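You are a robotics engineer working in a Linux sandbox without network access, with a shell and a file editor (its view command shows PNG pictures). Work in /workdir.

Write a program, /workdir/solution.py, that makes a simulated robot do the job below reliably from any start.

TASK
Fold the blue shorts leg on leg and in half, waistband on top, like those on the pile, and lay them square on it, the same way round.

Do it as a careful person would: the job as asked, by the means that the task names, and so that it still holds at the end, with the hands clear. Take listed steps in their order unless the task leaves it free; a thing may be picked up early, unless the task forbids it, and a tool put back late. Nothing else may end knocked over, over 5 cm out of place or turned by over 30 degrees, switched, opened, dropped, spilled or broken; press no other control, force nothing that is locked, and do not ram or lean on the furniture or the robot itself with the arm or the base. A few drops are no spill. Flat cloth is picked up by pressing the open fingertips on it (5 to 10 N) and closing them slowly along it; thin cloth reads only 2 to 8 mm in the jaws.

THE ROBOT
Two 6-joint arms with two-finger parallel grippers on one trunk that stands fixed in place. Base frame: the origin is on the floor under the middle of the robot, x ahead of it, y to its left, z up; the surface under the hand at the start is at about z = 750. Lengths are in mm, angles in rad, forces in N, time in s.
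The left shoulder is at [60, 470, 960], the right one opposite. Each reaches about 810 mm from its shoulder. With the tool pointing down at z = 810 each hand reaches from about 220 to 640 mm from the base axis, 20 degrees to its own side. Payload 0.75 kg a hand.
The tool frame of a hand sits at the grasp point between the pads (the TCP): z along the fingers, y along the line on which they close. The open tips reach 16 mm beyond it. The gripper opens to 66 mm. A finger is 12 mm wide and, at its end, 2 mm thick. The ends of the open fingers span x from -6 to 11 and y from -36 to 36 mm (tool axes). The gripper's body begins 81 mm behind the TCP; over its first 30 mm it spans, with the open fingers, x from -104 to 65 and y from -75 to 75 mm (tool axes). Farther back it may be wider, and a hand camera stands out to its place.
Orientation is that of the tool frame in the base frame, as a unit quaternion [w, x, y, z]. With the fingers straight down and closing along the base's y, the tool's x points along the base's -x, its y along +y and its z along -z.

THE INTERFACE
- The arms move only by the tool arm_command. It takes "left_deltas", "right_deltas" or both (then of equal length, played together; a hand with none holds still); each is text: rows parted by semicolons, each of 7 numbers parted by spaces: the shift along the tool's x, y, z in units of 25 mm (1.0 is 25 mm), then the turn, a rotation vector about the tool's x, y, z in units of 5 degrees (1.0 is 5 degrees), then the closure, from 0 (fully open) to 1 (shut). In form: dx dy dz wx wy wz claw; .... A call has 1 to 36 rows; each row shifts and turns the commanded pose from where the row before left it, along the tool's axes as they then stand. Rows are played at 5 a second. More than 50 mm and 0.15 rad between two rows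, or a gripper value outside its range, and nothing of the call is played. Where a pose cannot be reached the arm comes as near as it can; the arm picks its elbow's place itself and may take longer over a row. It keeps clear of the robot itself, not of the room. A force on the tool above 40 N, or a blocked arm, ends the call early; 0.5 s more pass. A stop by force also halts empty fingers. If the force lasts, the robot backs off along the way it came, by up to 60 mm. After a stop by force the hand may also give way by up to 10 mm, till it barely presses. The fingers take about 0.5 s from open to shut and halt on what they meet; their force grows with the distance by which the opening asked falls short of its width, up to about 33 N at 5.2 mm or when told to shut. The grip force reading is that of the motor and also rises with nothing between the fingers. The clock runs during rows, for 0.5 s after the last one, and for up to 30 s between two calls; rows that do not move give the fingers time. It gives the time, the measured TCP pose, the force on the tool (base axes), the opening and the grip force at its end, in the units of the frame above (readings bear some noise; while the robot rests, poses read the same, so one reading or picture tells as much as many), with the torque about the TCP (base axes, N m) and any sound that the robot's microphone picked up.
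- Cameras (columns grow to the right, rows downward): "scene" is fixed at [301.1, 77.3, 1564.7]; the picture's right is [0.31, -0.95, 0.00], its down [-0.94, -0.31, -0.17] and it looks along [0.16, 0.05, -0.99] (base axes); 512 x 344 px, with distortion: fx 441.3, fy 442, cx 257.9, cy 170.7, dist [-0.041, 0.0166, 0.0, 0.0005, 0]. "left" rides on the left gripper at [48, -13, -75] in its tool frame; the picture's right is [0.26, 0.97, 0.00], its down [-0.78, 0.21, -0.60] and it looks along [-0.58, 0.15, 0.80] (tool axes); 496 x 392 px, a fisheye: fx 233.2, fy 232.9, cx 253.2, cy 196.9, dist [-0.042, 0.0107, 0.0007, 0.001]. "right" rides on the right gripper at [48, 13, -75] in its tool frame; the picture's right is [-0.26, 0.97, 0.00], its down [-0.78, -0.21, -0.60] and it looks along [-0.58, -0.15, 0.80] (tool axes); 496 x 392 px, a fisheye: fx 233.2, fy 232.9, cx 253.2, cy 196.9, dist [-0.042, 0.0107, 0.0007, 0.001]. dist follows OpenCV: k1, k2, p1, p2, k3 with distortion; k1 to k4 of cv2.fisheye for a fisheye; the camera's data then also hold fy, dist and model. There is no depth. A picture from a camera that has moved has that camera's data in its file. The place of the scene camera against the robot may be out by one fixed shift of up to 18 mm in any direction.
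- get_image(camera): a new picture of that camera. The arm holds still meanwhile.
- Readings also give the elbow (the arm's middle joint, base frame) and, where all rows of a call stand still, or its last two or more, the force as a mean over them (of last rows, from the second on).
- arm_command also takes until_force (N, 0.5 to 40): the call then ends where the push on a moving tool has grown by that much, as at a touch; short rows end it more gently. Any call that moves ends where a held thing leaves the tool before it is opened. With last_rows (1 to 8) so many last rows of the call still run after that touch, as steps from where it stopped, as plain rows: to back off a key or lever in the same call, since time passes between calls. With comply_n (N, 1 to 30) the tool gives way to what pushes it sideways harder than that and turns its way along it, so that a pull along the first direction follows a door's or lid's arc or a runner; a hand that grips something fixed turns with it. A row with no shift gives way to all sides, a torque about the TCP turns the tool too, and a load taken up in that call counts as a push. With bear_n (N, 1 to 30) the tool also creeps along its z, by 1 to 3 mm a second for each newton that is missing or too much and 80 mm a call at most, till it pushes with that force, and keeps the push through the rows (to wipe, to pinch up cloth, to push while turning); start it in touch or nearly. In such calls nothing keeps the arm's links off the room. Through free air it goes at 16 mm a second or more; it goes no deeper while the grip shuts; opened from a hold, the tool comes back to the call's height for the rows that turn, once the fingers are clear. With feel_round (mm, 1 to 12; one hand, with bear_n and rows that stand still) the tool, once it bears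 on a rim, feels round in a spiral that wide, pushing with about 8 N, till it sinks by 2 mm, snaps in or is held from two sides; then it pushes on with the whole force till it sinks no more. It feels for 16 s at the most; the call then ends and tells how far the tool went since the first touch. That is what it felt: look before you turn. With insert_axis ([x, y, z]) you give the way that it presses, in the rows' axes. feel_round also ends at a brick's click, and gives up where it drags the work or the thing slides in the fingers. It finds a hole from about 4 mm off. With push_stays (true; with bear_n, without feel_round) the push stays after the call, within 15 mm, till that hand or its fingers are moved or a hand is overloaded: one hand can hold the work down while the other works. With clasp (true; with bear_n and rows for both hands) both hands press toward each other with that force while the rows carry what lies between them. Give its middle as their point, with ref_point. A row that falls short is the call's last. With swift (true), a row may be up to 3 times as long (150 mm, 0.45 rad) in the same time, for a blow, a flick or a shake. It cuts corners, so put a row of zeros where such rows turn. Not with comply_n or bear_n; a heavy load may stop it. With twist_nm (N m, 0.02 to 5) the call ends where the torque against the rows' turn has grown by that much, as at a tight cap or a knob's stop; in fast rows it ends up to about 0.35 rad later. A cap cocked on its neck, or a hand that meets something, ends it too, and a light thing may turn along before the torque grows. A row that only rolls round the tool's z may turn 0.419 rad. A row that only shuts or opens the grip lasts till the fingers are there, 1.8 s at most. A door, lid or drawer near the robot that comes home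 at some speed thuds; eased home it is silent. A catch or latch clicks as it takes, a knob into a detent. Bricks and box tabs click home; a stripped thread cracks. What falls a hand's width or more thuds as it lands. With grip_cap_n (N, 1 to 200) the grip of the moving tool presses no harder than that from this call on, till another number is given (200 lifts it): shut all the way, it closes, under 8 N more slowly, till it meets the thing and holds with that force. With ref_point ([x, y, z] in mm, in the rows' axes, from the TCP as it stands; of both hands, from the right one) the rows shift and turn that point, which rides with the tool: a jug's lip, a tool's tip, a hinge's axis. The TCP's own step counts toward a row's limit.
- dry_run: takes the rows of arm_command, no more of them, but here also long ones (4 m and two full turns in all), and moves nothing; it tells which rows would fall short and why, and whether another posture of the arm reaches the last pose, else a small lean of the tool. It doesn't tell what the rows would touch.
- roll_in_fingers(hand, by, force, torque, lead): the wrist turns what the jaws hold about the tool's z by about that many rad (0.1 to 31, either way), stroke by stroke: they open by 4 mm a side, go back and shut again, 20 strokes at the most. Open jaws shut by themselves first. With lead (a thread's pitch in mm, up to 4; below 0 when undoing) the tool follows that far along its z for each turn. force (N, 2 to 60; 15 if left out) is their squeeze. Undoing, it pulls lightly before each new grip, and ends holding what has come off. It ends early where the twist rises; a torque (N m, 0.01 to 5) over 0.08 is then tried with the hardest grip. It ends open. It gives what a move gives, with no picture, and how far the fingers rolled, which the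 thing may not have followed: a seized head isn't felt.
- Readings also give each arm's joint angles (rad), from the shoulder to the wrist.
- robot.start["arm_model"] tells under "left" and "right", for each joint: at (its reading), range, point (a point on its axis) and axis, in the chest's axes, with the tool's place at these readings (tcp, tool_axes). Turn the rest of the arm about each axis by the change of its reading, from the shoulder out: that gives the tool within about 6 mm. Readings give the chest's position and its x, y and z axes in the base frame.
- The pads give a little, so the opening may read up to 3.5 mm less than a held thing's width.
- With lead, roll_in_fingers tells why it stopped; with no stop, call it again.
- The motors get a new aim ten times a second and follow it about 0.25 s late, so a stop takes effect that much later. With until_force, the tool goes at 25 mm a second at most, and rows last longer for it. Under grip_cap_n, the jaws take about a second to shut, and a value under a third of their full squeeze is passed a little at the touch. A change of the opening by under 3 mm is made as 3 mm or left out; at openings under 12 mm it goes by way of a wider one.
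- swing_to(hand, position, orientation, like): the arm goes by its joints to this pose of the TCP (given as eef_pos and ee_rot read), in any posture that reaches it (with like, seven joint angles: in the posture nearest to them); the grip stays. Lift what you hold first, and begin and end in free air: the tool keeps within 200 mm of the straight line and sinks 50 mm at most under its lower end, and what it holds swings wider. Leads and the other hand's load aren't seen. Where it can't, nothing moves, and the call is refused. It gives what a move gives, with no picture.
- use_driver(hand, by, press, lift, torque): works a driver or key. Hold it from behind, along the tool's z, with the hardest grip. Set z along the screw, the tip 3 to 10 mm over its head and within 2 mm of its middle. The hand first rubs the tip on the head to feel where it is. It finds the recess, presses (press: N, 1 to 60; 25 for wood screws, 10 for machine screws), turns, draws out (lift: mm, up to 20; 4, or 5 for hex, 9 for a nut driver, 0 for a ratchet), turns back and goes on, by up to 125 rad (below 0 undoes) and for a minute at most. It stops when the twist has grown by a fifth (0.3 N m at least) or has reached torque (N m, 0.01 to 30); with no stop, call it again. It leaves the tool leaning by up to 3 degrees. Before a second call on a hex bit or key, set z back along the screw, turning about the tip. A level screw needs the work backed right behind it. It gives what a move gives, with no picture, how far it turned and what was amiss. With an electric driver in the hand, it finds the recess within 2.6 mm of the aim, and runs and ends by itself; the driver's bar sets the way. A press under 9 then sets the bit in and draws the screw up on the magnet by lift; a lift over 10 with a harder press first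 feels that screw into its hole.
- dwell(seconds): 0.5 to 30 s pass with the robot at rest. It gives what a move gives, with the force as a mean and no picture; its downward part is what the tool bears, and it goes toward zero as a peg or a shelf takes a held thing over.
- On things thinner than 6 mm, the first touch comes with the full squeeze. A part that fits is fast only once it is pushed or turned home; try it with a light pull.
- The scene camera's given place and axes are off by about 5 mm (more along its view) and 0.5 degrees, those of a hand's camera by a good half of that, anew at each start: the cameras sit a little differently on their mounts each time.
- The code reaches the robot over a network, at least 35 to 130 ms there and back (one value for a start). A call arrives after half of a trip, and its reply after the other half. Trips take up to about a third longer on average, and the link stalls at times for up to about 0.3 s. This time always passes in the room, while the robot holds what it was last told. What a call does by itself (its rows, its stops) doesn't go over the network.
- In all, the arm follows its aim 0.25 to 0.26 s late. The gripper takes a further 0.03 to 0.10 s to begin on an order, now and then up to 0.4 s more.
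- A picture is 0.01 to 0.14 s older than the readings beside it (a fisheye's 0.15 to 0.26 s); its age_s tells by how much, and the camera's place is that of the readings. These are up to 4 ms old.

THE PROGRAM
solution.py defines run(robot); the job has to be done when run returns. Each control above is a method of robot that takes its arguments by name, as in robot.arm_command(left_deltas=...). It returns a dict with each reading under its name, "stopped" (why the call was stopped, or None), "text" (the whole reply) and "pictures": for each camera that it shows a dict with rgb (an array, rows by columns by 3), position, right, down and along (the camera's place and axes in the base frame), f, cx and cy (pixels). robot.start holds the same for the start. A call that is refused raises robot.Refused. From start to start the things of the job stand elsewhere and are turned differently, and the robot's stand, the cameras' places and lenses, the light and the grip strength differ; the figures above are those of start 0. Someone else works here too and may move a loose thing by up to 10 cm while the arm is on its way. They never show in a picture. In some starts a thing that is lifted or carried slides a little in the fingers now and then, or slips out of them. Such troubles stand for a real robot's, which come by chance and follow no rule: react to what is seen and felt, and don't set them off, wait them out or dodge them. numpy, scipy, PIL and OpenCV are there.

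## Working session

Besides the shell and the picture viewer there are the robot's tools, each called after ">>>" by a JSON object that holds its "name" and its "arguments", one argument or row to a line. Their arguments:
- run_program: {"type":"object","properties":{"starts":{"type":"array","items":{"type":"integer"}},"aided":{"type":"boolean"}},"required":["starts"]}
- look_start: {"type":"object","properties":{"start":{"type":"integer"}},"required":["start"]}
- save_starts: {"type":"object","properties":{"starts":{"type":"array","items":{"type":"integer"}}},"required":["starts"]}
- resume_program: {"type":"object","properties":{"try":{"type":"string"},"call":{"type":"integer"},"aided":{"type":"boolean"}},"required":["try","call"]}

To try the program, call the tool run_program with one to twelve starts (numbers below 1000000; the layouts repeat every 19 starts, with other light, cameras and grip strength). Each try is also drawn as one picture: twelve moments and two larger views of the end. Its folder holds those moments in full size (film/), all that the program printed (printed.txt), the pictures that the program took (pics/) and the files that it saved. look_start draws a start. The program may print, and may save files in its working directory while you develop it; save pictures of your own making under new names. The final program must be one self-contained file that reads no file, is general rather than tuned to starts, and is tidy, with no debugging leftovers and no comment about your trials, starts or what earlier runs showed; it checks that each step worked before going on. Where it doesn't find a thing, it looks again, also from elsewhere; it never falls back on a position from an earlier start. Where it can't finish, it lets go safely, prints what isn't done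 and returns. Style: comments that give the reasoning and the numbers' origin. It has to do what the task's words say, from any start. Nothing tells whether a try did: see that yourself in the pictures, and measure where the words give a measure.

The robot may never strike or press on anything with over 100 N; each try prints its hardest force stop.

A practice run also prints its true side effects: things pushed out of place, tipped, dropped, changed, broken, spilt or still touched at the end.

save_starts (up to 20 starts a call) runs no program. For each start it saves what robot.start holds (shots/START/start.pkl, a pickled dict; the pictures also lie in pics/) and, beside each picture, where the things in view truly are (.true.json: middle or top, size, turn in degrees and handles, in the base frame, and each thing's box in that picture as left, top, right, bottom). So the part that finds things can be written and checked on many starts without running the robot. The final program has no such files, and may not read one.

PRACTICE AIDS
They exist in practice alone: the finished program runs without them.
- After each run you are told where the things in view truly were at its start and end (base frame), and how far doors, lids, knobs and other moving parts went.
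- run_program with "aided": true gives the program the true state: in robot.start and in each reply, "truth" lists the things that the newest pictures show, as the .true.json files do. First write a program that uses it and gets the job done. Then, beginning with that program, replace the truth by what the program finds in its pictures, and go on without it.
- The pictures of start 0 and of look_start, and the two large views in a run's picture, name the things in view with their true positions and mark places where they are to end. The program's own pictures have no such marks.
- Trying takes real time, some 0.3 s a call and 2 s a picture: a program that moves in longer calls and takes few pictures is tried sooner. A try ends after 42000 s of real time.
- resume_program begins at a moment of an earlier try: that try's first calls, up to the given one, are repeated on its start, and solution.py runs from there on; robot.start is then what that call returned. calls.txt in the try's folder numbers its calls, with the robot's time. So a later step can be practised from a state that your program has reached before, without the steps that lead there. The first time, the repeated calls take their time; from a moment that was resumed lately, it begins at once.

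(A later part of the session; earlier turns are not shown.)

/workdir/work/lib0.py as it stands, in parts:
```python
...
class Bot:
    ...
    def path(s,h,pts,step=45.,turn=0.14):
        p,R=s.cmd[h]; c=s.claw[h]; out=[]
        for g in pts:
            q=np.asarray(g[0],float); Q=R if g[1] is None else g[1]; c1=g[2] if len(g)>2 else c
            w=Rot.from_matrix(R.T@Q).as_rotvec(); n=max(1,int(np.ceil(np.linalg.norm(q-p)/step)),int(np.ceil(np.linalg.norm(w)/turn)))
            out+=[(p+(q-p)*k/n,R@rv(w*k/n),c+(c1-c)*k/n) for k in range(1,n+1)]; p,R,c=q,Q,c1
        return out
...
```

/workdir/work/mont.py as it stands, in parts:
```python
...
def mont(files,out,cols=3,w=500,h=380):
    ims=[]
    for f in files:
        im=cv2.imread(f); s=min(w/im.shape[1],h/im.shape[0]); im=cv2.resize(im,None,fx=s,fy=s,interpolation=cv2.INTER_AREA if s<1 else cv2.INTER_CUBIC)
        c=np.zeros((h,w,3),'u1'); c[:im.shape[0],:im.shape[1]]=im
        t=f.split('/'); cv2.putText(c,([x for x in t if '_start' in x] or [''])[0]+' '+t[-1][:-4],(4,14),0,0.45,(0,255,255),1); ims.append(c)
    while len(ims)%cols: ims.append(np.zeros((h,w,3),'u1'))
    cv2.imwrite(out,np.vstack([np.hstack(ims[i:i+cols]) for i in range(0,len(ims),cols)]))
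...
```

>>> {"name": "run_program", "arguments": {
  "starts": [304,305,306,307,308,309,310,311,312,313,314,315]
}}

```text
start 304: the program ran to its end; ended at 241 s after 142 calls; force stops 0; side effects: none; picture: runs/025_start304/film.png
truly, at the start (base frame, mm): blue shorts middle [498.0, 135.0, 753.0], its own corners (two of the hem, then the upper outer ends) [[277.0, -194.0, 756.0], [244.0, 439.0, 756.0], [729.0, 346.0, 757.0], [749.0, -47.0, 760.0]], the middle of its top edge [739.0, 147.0, 753.0], 100% lying open
truly, at the end (base frame, mm): blue shorts middle [400.0, 681.0, 792.0], its own corners (two of the hem, then the upper outer ends) [[435.0, 498.0, 783.0], [442.0, 493.0, 797.0], [551.0, 619.0, 784.0], [544.0, 620.0, 803.0]], the middle of its top edge [556.0, 814.0, 791.0], 31% lying open; folded beige shorts middle [415.0, 658.0, 774.0], turned -95.0 degrees; iron heat dial middle [365.0, 991.0, 939.0], turned to 0.0 degrees (shut 0.0, open 270.0); iron middle [350.0, 991.0, 936.0], turned 0.0 degrees
truly, parts that move: iron heat dial turns from 0 (shut) to 270 (open) degrees: 0 at the start, 0 to 0 on the way, 0 at the end
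Done: the shorts lie folded on the pile.

start 305: the program ran to its end; ended at 230 s after 152 calls; force stops 0; side effects: none; picture: runs/025_start305/film.png
truly, at the start (base frame, mm): blue shorts middle [494.0, -110.0, 753.0], its own corners (two of the hem, then the upper outer ends) [[304.0, -458.0, 756.0], [213.0, 170.0, 756.0], [705.0, 121.0, 756.0], [761.0, -269.0, 760.0]], the middle of its top edge [733.0, -76.0, 753.0], 100% lying open
truly, at the end (base frame, mm): blue shorts middle [360.0, 465.0, 792.0], its own corners (two of the hem, then the upper outer ends) [[434.0, 297.0, 777.0], [445.0, 312.0, 801.0], [513.0, 431.0, 782.0], [515.0, 420.0, 804.0]], the middle of its top edge [488.0, 615.0, 802.0], 30% lying open; folded beige shorts middle [372.0, 453.0, 774.0], turned -90.0 degrees; folded grey shorts middle [383.0, 440.0, 758.0], turned -89.0 degrees; iron heat dial middle [315.0, 791.0, 939.0], turned to 0.0 degrees (shut 0.0, open 270.0); iron middle [300.0, 791.0, 936.0], turned 0.0 degrees
truly, parts that move: iron heat dial turns from 0 (shut) to 270 (open) degrees: 0 at the start, 0 to 0 on the way, 0 at the end
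Done: the shorts lie folded on the pile.

start 306: the program ran to its end; ended at 223 s after 142 calls; force stops 0; side effects: none; picture: runs/025_start306/film.png
truly, at the start (base frame, mm): blue shorts middle [462.0, 64.0, 753.0], its own corners (two of the hem, then the upper outer ends) [[215.0, -246.0, 756.0], [233.0, 388.0, 756.0], [709.0, 256.0, 757.0], [698.0, -137.0, 760.0]], the middle of its top edge [704.0, 57.0, 753.0], 100% lying open; folded beige shorts middle [424.0, 645.0, 774.0], turned -88.0 degrees; folded grey shorts middle [417.0, 631.0, 758.0], turned -91.0 degrees
truly, at the end (base frame, mm): blue shorts middle [413.0, 659.0, 791.0], its own corners (two of the hem, then the upper outer ends) [[483.0, 491.0, 782.0], [488.0, 489.0, 791.0], [567.0, 629.0, 782.0], [567.0, 619.0, 807.0]], the middle of its top edge [545.0, 812.0, 802.0], 31% lying open; folded beige shorts middle [428.0, 646.0, 774.0], turned -86.0 degrees; folded grey shorts middle [422.0, 634.0, 758.0], turned -87.0 degrees; iron heat dial middle [315.0, 991.0, 939.0], turned to 0.0 degrees (shut 0.0, open 270.0); iron middle [300.0, 991.0, 936.0], turned 0.0 degrees
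truly, parts that move: iron heat dial turns from 0 (shut) to 270 (open) degrees: 0 at the start, 0 to 0 on the way, 0 at the end
Done: the shorts lie folded on the pile.

start 307: the program ran to its end; ended at 221 s after 147 calls; force stops 0; side effects: none; picture: runs/025_start307/film.png
truly, at the start (base frame, mm): blue shorts middle [498.0, 135.0, 753.0], its own corners (two of the hem, then the upper outer ends) [[277.0, -194.0, 756.0], [244.0, 439.0, 756.0], [729.0, 346.0, 757.0], [749.0, -47.0, 760.0]], the middle of its top edge [739.0, 147.0, 753.0], 100% lying open; folded beige shorts middle [504.0, 669.0, 774.0], turned -72.0 degrees; folded grey shorts middle [497.0, 667.0, 758.0], turned -74.0 degrees
truly, at the end (base frame, mm): blue shorts middle [487.0, 658.0, 791.0], its own corners (two of the hem, then the upper outer ends) [[587.0, 524.0, 783.0], [602.0, 524.0, 796.0], [661.0, 649.0, 784.0], [647.0, 655.0, 805.0]], the middle of its top edge [588.0, 833.0, 790.0], 30% lying open; folded beige shorts middle [507.0, 650.0, 774.0], turned -72.0 degrees; folded grey shorts middle [502.0, 658.0, 758.0], turned -74.0 degrees; iron heat dial middle [365.0, 991.0, 939.0], turned to 0.0 degrees (shut 0.0, open 270.0); iron middle [350.0, 991.0, 936.0], turned 0.0 degrees
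truly, parts that move: iron heat dial turns from 0 (shut) to 270 (open) degrees: 0 at the start, 0 to 0 on the way, 0 at the end
Done: the shorts lie folded on the pile.

start 308: the program ran to its end; ended at 217 s after 153 calls; force stops 0; side effects: none; picture: runs/025_start308/film.png
truly, at the start (base frame, mm): blue shorts middle [448.0, -65.0, 753.0], its own corners (two of the hem, then the upper outer ends) [[227.0, -394.0, 756.0], [194.0, 239.0, 756.0], [679.0, 146.0, 757.0], [699.0, -247.0, 760.0]], the middle of its top edge [689.0, -53.0, 753.0], 100% lying open
truly, at the end (base frame, mm): blue shorts middle [424.0, 429.0, 791.0], its own corners (two of the hem, then the upper outer ends) [[458.0, 256.0, 776.0], [455.0, 245.0, 792.0], [579.0, 361.0, 788.0], [566.0, 362.0, 805.0]], the middle of its top edge [587.0, 554.0, 794.0], 31% lying open; folded beige shorts middle [455.0, 415.0, 774.0], turned -94.0 degrees; folded grey shorts middle [446.0, 418.0, 758.0], turned -97.0 degrees; iron heat dial middle [315.0, 791.0, 939.0], turned to 0.0 degrees (shut 0.0, open 270.0); iron middle [300.0, 791.0, 936.0], turned 0.0 degrees
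truly, parts that move: iron heat dial turns from 0 (shut) to 270 (open) degrees: 0 at the start, 0 to 0 on the way, 0 at the end
Done: the shorts lie folded on the pile.

start 309: the program ran to its end; ended at 244 s after 152 calls; force stops 0; side effects: none; picture: runs/025_start309/film.png
truly, at the start (base frame, mm): blue shorts middle [484.0, 105.0, 753.0], its own corners (two of the hem, then the upper outer ends) [[261.0, -223.0, 756.0], [232.0, 410.0, 757.0], [716.0, 314.0, 757.0], [734.0, -78.0, 760.0]], the middle of its top edge [726.0, 116.0, 753.0], 100% lying open; folded beige shorts middle [482.0, 640.0, 774.0], turned -83.0 degrees; folded grey shorts middle [477.0, 631.0, 758.0], turned -86.0 degrees
truly, at the end (base frame, mm): blue shorts middle [467.0, 638.0, 791.0], its own corners (two of the hem, then the upper outer ends) [[546.0, 469.0, 782.0], [570.0, 477.0, 796.0], [626.0, 612.0, 785.0], [622.0, 608.0, 804.0]], the middle of its top edge [587.0, 800.0, 795.0], 31% lying open; folded beige shorts middle [485.0, 626.0, 774.0], turned -84.0 degrees; folded grey shorts middle [480.0, 619.0, 758.0], turned -87.0 degrees; iron heat dial middle [365.0, 991.0, 939.0], turned to 0.0 degrees (shut 0.0, open 270.0); iron middle [350.0, 991.0, 936.0], turned 0.0 degrees
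truly, parts that move: iron heat dial turns from 0 (shut) to 270 (open) degrees: 0 at the start, 0 to 0 on the way, 0 at the end
Done: the shorts lie folded on the pile.

start 310: the program ran to its end; ended at 210 s after 141 calls; force stops 0; side effects: none; picture: runs/025_start310/film.png
truly, at the start (base frame, mm): blue shorts middle [448.0, 85.0, 753.0], its own corners (two of the hem, then the upper outer ends) [[227.0, -244.0, 756.0], [194.0, 389.0, 756.0], [679.0, 296.0, 757.0], [699.0, -97.0, 760.0]], the middle of its top edge [689.0, 97.0, 753.0], 100% lying open
truly, at the end (base frame, mm): blue shorts middle [379.0, 626.0, 791.0], its own corners (two of the hem, then the upper outer ends) [[478.0, 474.0, 774.0], [480.0, 472.0, 791.0], [533.0, 613.0, 782.0], [533.0, 609.0, 803.0]], the middle of its top edge [481.0, 798.0, 795.0], 30% lying open; folded beige shorts middle [383.0, 613.0, 774.0], turned -78.0 degrees; folded grey shorts middle [384.0, 624.0, 758.0], turned -79.0 degrees; iron heat dial middle [315.0, 941.0, 939.0], turned to 0.0 degrees (shut 0.0, open 270.0); iron middle [300.0, 941.0, 936.0], turned 0.0 degrees
truly, parts that move: iron heat dial turns from 0 (shut) to 270 (open) degrees: 0 at the start, 0 to 0 on the way, 0 at the end
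Done: the shorts lie folded on the pile.

start 311: the program ran to its end; ended at 212 s after 143 calls; force stops 0; side effects: none; picture: runs/025_start311/film.png
truly, at the start (base frame, mm): blue shorts middle [452.0, 56.0, 753.0], its own corners (two of the hem, then the upper outer ends) [[226.0, -270.0, 756.0], [203.0, 364.0, 756.0], [686.0, 263.0, 756.0], [700.0, -130.0, 760.0]], the middle of its top edge [694.0, 65.0, 753.0], 100% lying open; folded beige shorts middle [403.0, 601.0, 774.0], turned -67.0 degrees; folded grey shorts middle [392.0, 602.0, 758.0], turned -69.0 degrees
truly, at the end (base frame, mm): blue shorts middle [388.0, 603.0, 791.0], its own corners (two of the hem, then the upper outer ends) [[499.0, 461.0, 783.0], [519.0, 487.0, 795.0], [545.0, 607.0, 784.0], [546.0, 609.0, 814.0]], the middle of its top edge [472.0, 785.0, 794.0], 31% lying open; folded beige shorts middle [408.0, 594.0, 774.0], turned -67.0 degrees; folded grey shorts middle [393.0, 604.0, 758.0], turned -69.0 degrees; iron heat dial middle [315.0, 941.0, 939.0], turned to 0.0 degrees (shut 0.0, open 270.0); iron middle [300.0, 941.0, 936.0], turned 0.0 degrees
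truly, parts that move: iron heat dial turns from 0 (shut) to 270 (open) degrees: 0 at the start, 0 to 0 on the way, 0 at the end
Done: the shorts lie folded on the pile.

start 312: the program ran to its end; ended at 264 s after 165 calls; force stops 0; side effects: none; picture: runs/025_start312/film.png
truly, at the start (base frame, mm): blue shorts middle [431.0, 17.0, 753.0], its own corners (two of the hem, then the upper outer ends) [[192.0, -299.0, 756.0], [194.0, 335.0, 756.0], [673.0, 215.0, 756.0], [671.0, -179.0, 760.0]], the middle of its top edge [673.0, 16.0, 753.0], 100% lying open
truly, at the end (base frame, mm): blue shorts middle [356.0, 578.0, 791.0], its own corners (two of the hem, then the upper outer ends) [[410.0, 439.0, 787.0], [432.0, 413.0, 790.0], [520.0, 536.0, 783.0], [513.0, 546.0, 807.0]], the middle of its top edge [490.0, 731.0, 790.0], 31% lying open; folded beige shorts middle [373.0, 572.0, 774.0], turned -84.0 degrees; folded grey shorts middle [375.0, 569.0, 758.0], turned -85.0 degrees; iron heat dial middle [315.0, 941.0, 939.0], turned to 0.0 degrees (shut 0.0, open 270.0); iron middle [300.0, 941.0, 936.0], turned 0.0 degrees
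truly, parts that move: iron heat dial turns from 0 (shut) to 270 (open) degrees: 0 at the start, 0 to 0 on the way, 0 at the end
Done: the shorts lie folded on the pile.

start 313: the program ran to its end; ended at 259 s after 169 calls; force stops 0; side effects: none; picture: runs/025_start313/film.png
truly, at the start (base frame, mm): blue shorts middle [436.0, 56.0, 753.0], its own corners (two of the hem, then the upper outer ends) [[217.0, -274.0, 756.0], [180.0, 359.0, 757.0], [666.0, 268.0, 757.0], [688.0, -125.0, 760.0]], the middle of its top edge [677.0, 70.0, 753.0], 100% lying open
truly, at the end (base frame, mm): blue shorts middle [406.0, 651.0, 791.0], its own corners (two of the hem, then the upper outer ends) [[476.0, 490.0, 783.0], [474.0, 487.0, 800.0], [569.0, 615.0, 784.0], [556.0, 594.0, 803.0]], the middle of its top edge [549.0, 788.0, 809.0], 31% lying open; folded beige shorts middle [426.0, 631.0, 774.0], turned -87.0 degrees; folded grey shorts middle [419.0, 618.0, 758.0], turned -88.0 degrees; iron heat dial middle [315.0, 941.0, 939.0], turned to 0.0 degrees (shut 0.0, open 270.0); iron middle [300.0, 941.0, 936.0], turned 0.0 degrees
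truly, parts that move: iron heat dial turns from 0 (shut) to 270 (open) degrees: 0 at the start, 0 to 0 on the way, 0 at the end
Done: the shorts lie folded on the pile.

start 314: the program ran to its end; ended at 228 s after 146 calls; force stops 0; side effects: none; picture: runs/025_start314/film.png
truly, at the start (base frame, mm): blue shorts middle [448.0, 85.0, 753.0], its own corners (two of the hem, then the upper outer ends) [[227.0, -244.0, 756.0], [194.0, 389.0, 756.0], [679.0, 296.0, 757.0], [699.0, -97.0, 760.0]], the middle of its top edge [689.0, 97.0, 753.0], 100% lying open
truly, at the end (base frame, mm): blue shorts middle [424.0, 629.0, 792.0], its own corners (two of the hem, then the upper outer ends) [[477.0, 460.0, 783.0], [480.0, 458.0, 792.0], [582.0, 577.0, 784.0], [571.0, 576.0, 807.0]], the middle of its top edge [571.0, 770.0, 796.0], 30% lying open; folded beige shorts middle [436.0, 611.0, 774.0], turned -91.0 degrees; folded grey shorts middle [425.0, 616.0, 758.0], turned -95.0 degrees; iron heat dial middle [315.0, 941.0, 939.0], turned to 0.0 degrees (shut 0.0, open 270.0); iron middle [300.0, 941.0, 936.0], turned 0.0 degrees
truly, parts that move: iron heat dial turns from 0 (shut) to 270 (open) degrees: 0 at the start, 0 to 0 on the way, 0 at the end
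Done: the shorts lie folded on the pile.

start 315: the program ran to its end; ended at 284 s after 183 calls; force stops 0; side effects: none; picture: runs/025_start315/film.png
truly, at the start (base frame, mm): blue shorts middle [448.0, -65.0, 753.0], its own corners (two of the hem, then the upper outer ends) [[227.0, -394.0, 756.0], [194.0, 239.0, 756.0], [679.0, 146.0, 757.0], [699.0, -247.0, 760.0]], the middle of its top edge [689.0, -53.0, 753.0], 100% lying open
truly, at the end (base frame, mm): blue shorts middle [405.0, 453.0, 791.0], its own corners (two of the hem, then the upper outer ends) [[389.0, 275.0, 783.0], [395.0, 274.0, 796.0], [541.0, 360.0, 769.0], [524.0, 358.0, 813.0]], the middle of its top edge [588.0, 541.0, 798.0], 31% lying open; folded beige shorts middle [417.0, 432.0, 774.0], turned -111.0 degrees; folded grey shorts middle [435.0, 434.0, 758.0], turned -109.0 degrees; iron heat dial middle [315.0, 791.0, 939.0], turned to 0.0 degrees (shut 0.0, open 270.0); iron middle [300.0, 791.0, 936.0], turned 0.0 degrees
truly, parts that move: iron heat dial turns from 0 (shut) to 270 (open) degrees: 0 at the start, 0 to 0 on the way, 0 at the end
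Done: the shorts lie folded on the pile.
```

```bash
cd /workdir; cmp solution.py work/final_a.py && echo same; ls runs | tail -15; ls runs/025_start304 runs/025_start304/film; ls runs/025_start304/pics | tail -8; cat runs/025_start304/printed.txt; cat work/mont.py
```

```text
same
024_start244
024_start245
024_start246
025_start304
025_start305
025_start306
025_start307
025_start308
025_start309
025_start310
025_start311
025_start312
025_start313
025_start314
025_start315
runs/025_start304:
calls.txt
film
film.png
pics
printed.txt
solution.py

runs/025_start304/film:
00_0s.png
01_9s.png
02_26s.png
03_52s.png
04_75s.png
05_91s.png
06_110s.png
07_133s.png
08_140s.png
09_178s.png
10_207s.png
11_241s.png
132_left.json
132_left.png
134_scene.json
134_scene.png
151_left.json
151_left.png
166_left.json
166_left.png
Done: the shorts lie folded on the pile.
import sys,cv2,numpy as np
def mont(files,out,cols=3,w=500,h=380):
    ims=[]
    for f in files:
        im=cv2.imread(f); s=min(w/im.shape[1],h/im.shape[0]); im=cv2.resize(im,None,fx=s,fy=s,interpolation=cv2.INTER_AREA if s<1 else cv2.INTER_CUBIC)
        c=np.zeros((h,w,3),'u1'); c[:im.shape[0],:im.shape[1]]=im
        t=f.split('/'); cv2.putText(c,([x for x in t if '_start' in x] or [''])[0]+' '+t[-1][:-4],(4,14),0,0.45,(0,255,255),1); ims.append(c)
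    while len(ims)%cols: ims.append(np.zeros((h,w,3),'u1'))
    cv2.imwrite(out,np.vstack([np.hstack(ims[i:i+cols]) for i in range(0,len(ims),cols)]))
if __name__=='__main__':
    cols=int(sys.argv[1]); w=int(sys.argv[2]); mont(sys.argv[3:],'/workdir/work/v.png',cols,w,int(w*0.76))
```

```bash
cd /workdir; cat > work/chk025.py <<'EOF'
import numpy as np
D={
304:([(435,498),(442,493),(551,619),(544,620),(556,814)],(415,658),-95),
305:([(434,297),(445,312),(513,431),(515,420),(488,615)],(372,453),-90),
306:([(483,491),(488,489),(567,629),(567,619),(545,812)],(428,646),-86),
307:([(587,524),(602,524),(661,649),(647,655),(588,833)],(507,650),-72),
308:([(458,256),(455,245),(579,361),(566,362),(587,554)],(455,415),-94),
309:([(546,469),(570,477),(626,612),(622,608),(587,800)],(485,626),-84),
310:([(478,474),(480,472),(533,613),(533,609),(481,798)],(383,613),-78),
311:([(499,461),(519,487),(545,607),(546,609),(472,785)],(408,594),-67),
312:([(410,439),(432,413),(520,536),(513,546),(490,731)],(373,572),-84),
313:([(476,490),(474,487),(569,615),(556,594),(549,788)],(426,631),-87),
314:([(477,460),(480,458),(582,577),(571,576),(571,770)],(436,611),-91),
315:([(389,275),(395,274),(541,360),(524,358),(588,541)],(417,432),-111)}
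for k,(P,c,t) in D.items():
    a=np.radians(t+90); R=np.array([[np.cos(a),np.sin(a)],[-np.sin(a),np.cos(a)]])
    Q=(np.array(P)-c)@R.T
    print(k,' '.join('(%4.0f,%4.0f)'%tuple(q) for q in Q))
EOF
python3 work/chk025.py
```

```text
304 (  34,-158) (  41,-162) ( 139, -27) ( 132, -27) ( 127, 168)
305 (  62,-156) (  73,-141) ( 141, -22) ( 143, -33) ( 116, 162)
306 (  44,-158) (  49,-161) ( 137, -27) ( 137, -37) ( 128, 157)
307 (  37,-145) (  51,-149) ( 146, -49) ( 135, -39) ( 134, 149)
308 (  14,-158) (  12,-170) ( 127, -45) ( 114, -45) ( 122, 148)
309 (  44,-163) (  69,-157) ( 139, -29) ( 134, -32) ( 120, 162)
310 (  64,-156) (  66,-158) ( 147, -31) ( 146, -35) ( 134, 161)
311 (  32,-158) (  60,-142) ( 131, -42) ( 133, -40) ( 134, 151)
312 (  23,-136) (  42,-164) ( 142, -51) ( 137, -40) ( 133, 146)
313 (  43,-143) (  40,-146) ( 142, -23) ( 128, -44) ( 131, 150)
314 (  44,-150) (  47,-152) ( 147, -31) ( 136, -33) ( 132, 161)
315 (  30,-157) (  36,-155) ( 142, -23) ( 126, -31) ( 121, 163)
```

```bash
cd /workdir; python3 - <<'EOF'
import cv2
im=cv2.imread('runs/025_start304/film.png'); print(im.shape)
im=cv2.imread('runs/025_start304/film/11_241s.png'); print(im.shape)
EOF
for s in 304 305 306 307 308 309 310 311 312 313 314 315; do echo $s $(cat runs/025_start$s/printed.txt) $(ls runs/025_start$s/film | tail -1) $(ls runs/025_start$s/pics | grep png | tail -3); done
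```

```text
(1000, 1280, 3)
(400, 640, 3)
304 Done: the shorts lie folded on the pile. 11_241s.png 134_scene.png 151_left.png 166_left.png
305 Done: the shorts lie folded on the pile. 11_230s.png 146_scene.png 161_left.png 179_left.png
306 Done: the shorts lie folded on the pile. 11_223s.png 132_scene.png 150_left.png 166_left.png
307 Done: the shorts lie folded on the pile. 11_221s.png 137_scene.png 155_left.png 173_left.png
308 Done: the shorts lie folded on the pile. 11_217s.png 143_scene.png 161_left.png 179_left.png
309 Done: the shorts lie folded on the pile. 11_244s.png 143_scene.png 161_left.png 176_left.png
310 Done: the shorts lie folded on the pile. 11_210s.png 132_scene.png 149_left.png 165_left.png
311 Done: the shorts lie folded on the pile. 11_212s.png 132_scene.png 150_left.png 168_left.png
312 Done: the shorts lie folded on the pile. 11_264s.png 160_scene.png 174_left.png 190_left.png
313 Done: the shorts lie folded on the pile. 11_259s.png 163_left.png 181_left.png 196_left.png
314 Done: the shorts lie folded on the pile. 11_228s.png 139_scene.png 156_left.png 172_left.png
315 Done: the shorts lie folded on the pile. 11_284s.png 178_scene.png 195_left.png 211_left.png
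```

View /workdir/runs/025_start304/film.png

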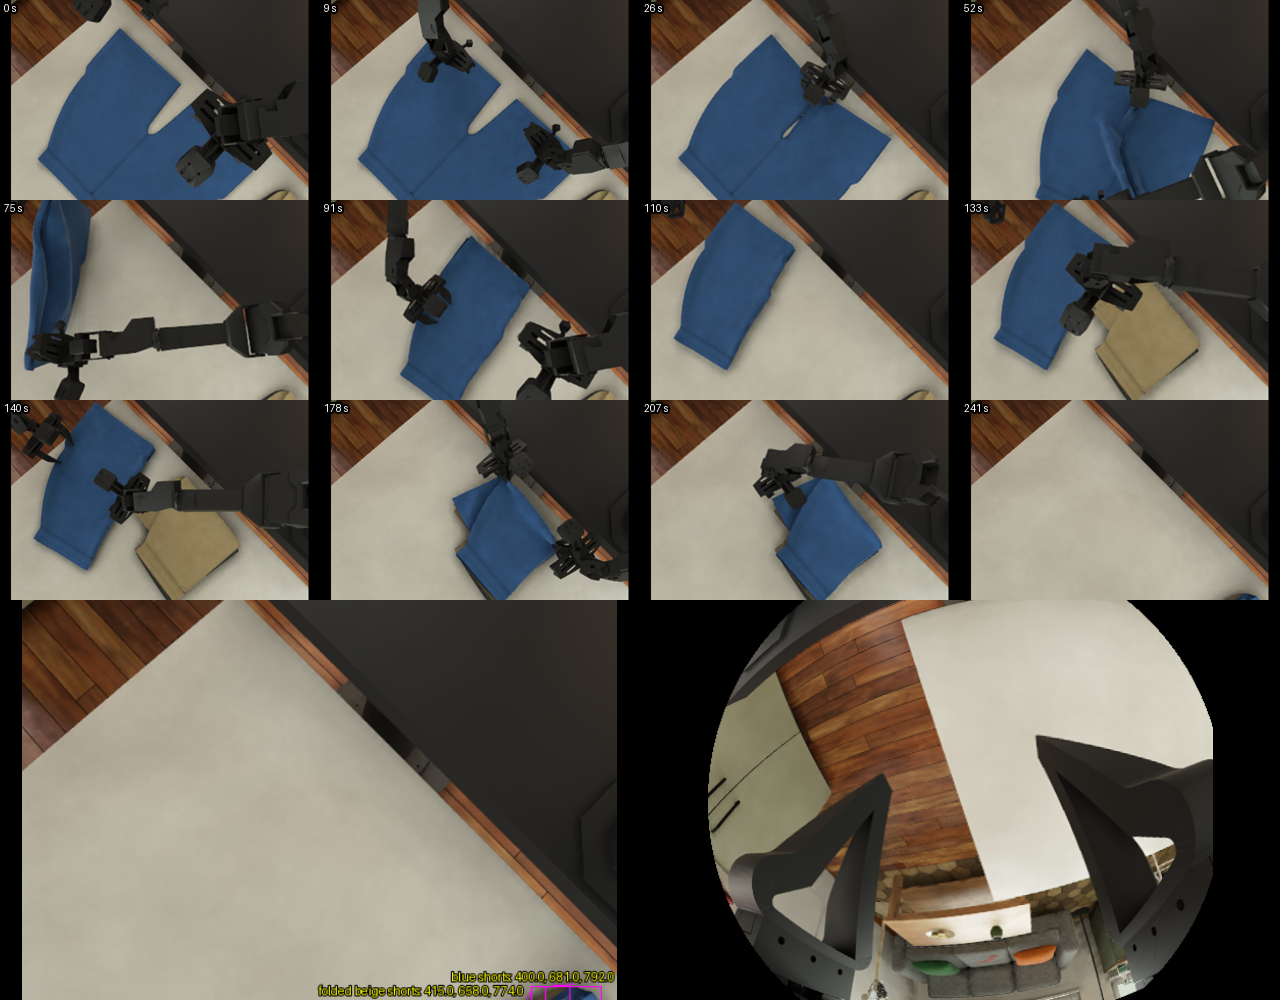

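```bash
cd /workdir; python3 - <<'EOF'
import sys,glob; sys.path.insert(0,'work')
from mont import mont
fs=[sorted(glob.glob(f'runs/025_start{s}/pics/*_left.png'))[-1] for s in range(304,316)]
mont(fs[:6],'work/e1.png',3,560,440); mont(fs[6:],'work/e2.png',3,560,440)
fs=[sorted(glob.glob(f'runs/025_start{s}/pics/*_scene.png'))[-1] for s in range(304,316)]
mont(fs[:6],'work/s1.png',3,560,380); mont(fs[6:],'work/s2.png',3,560,380)
EOF
```

```text
(no output)
```

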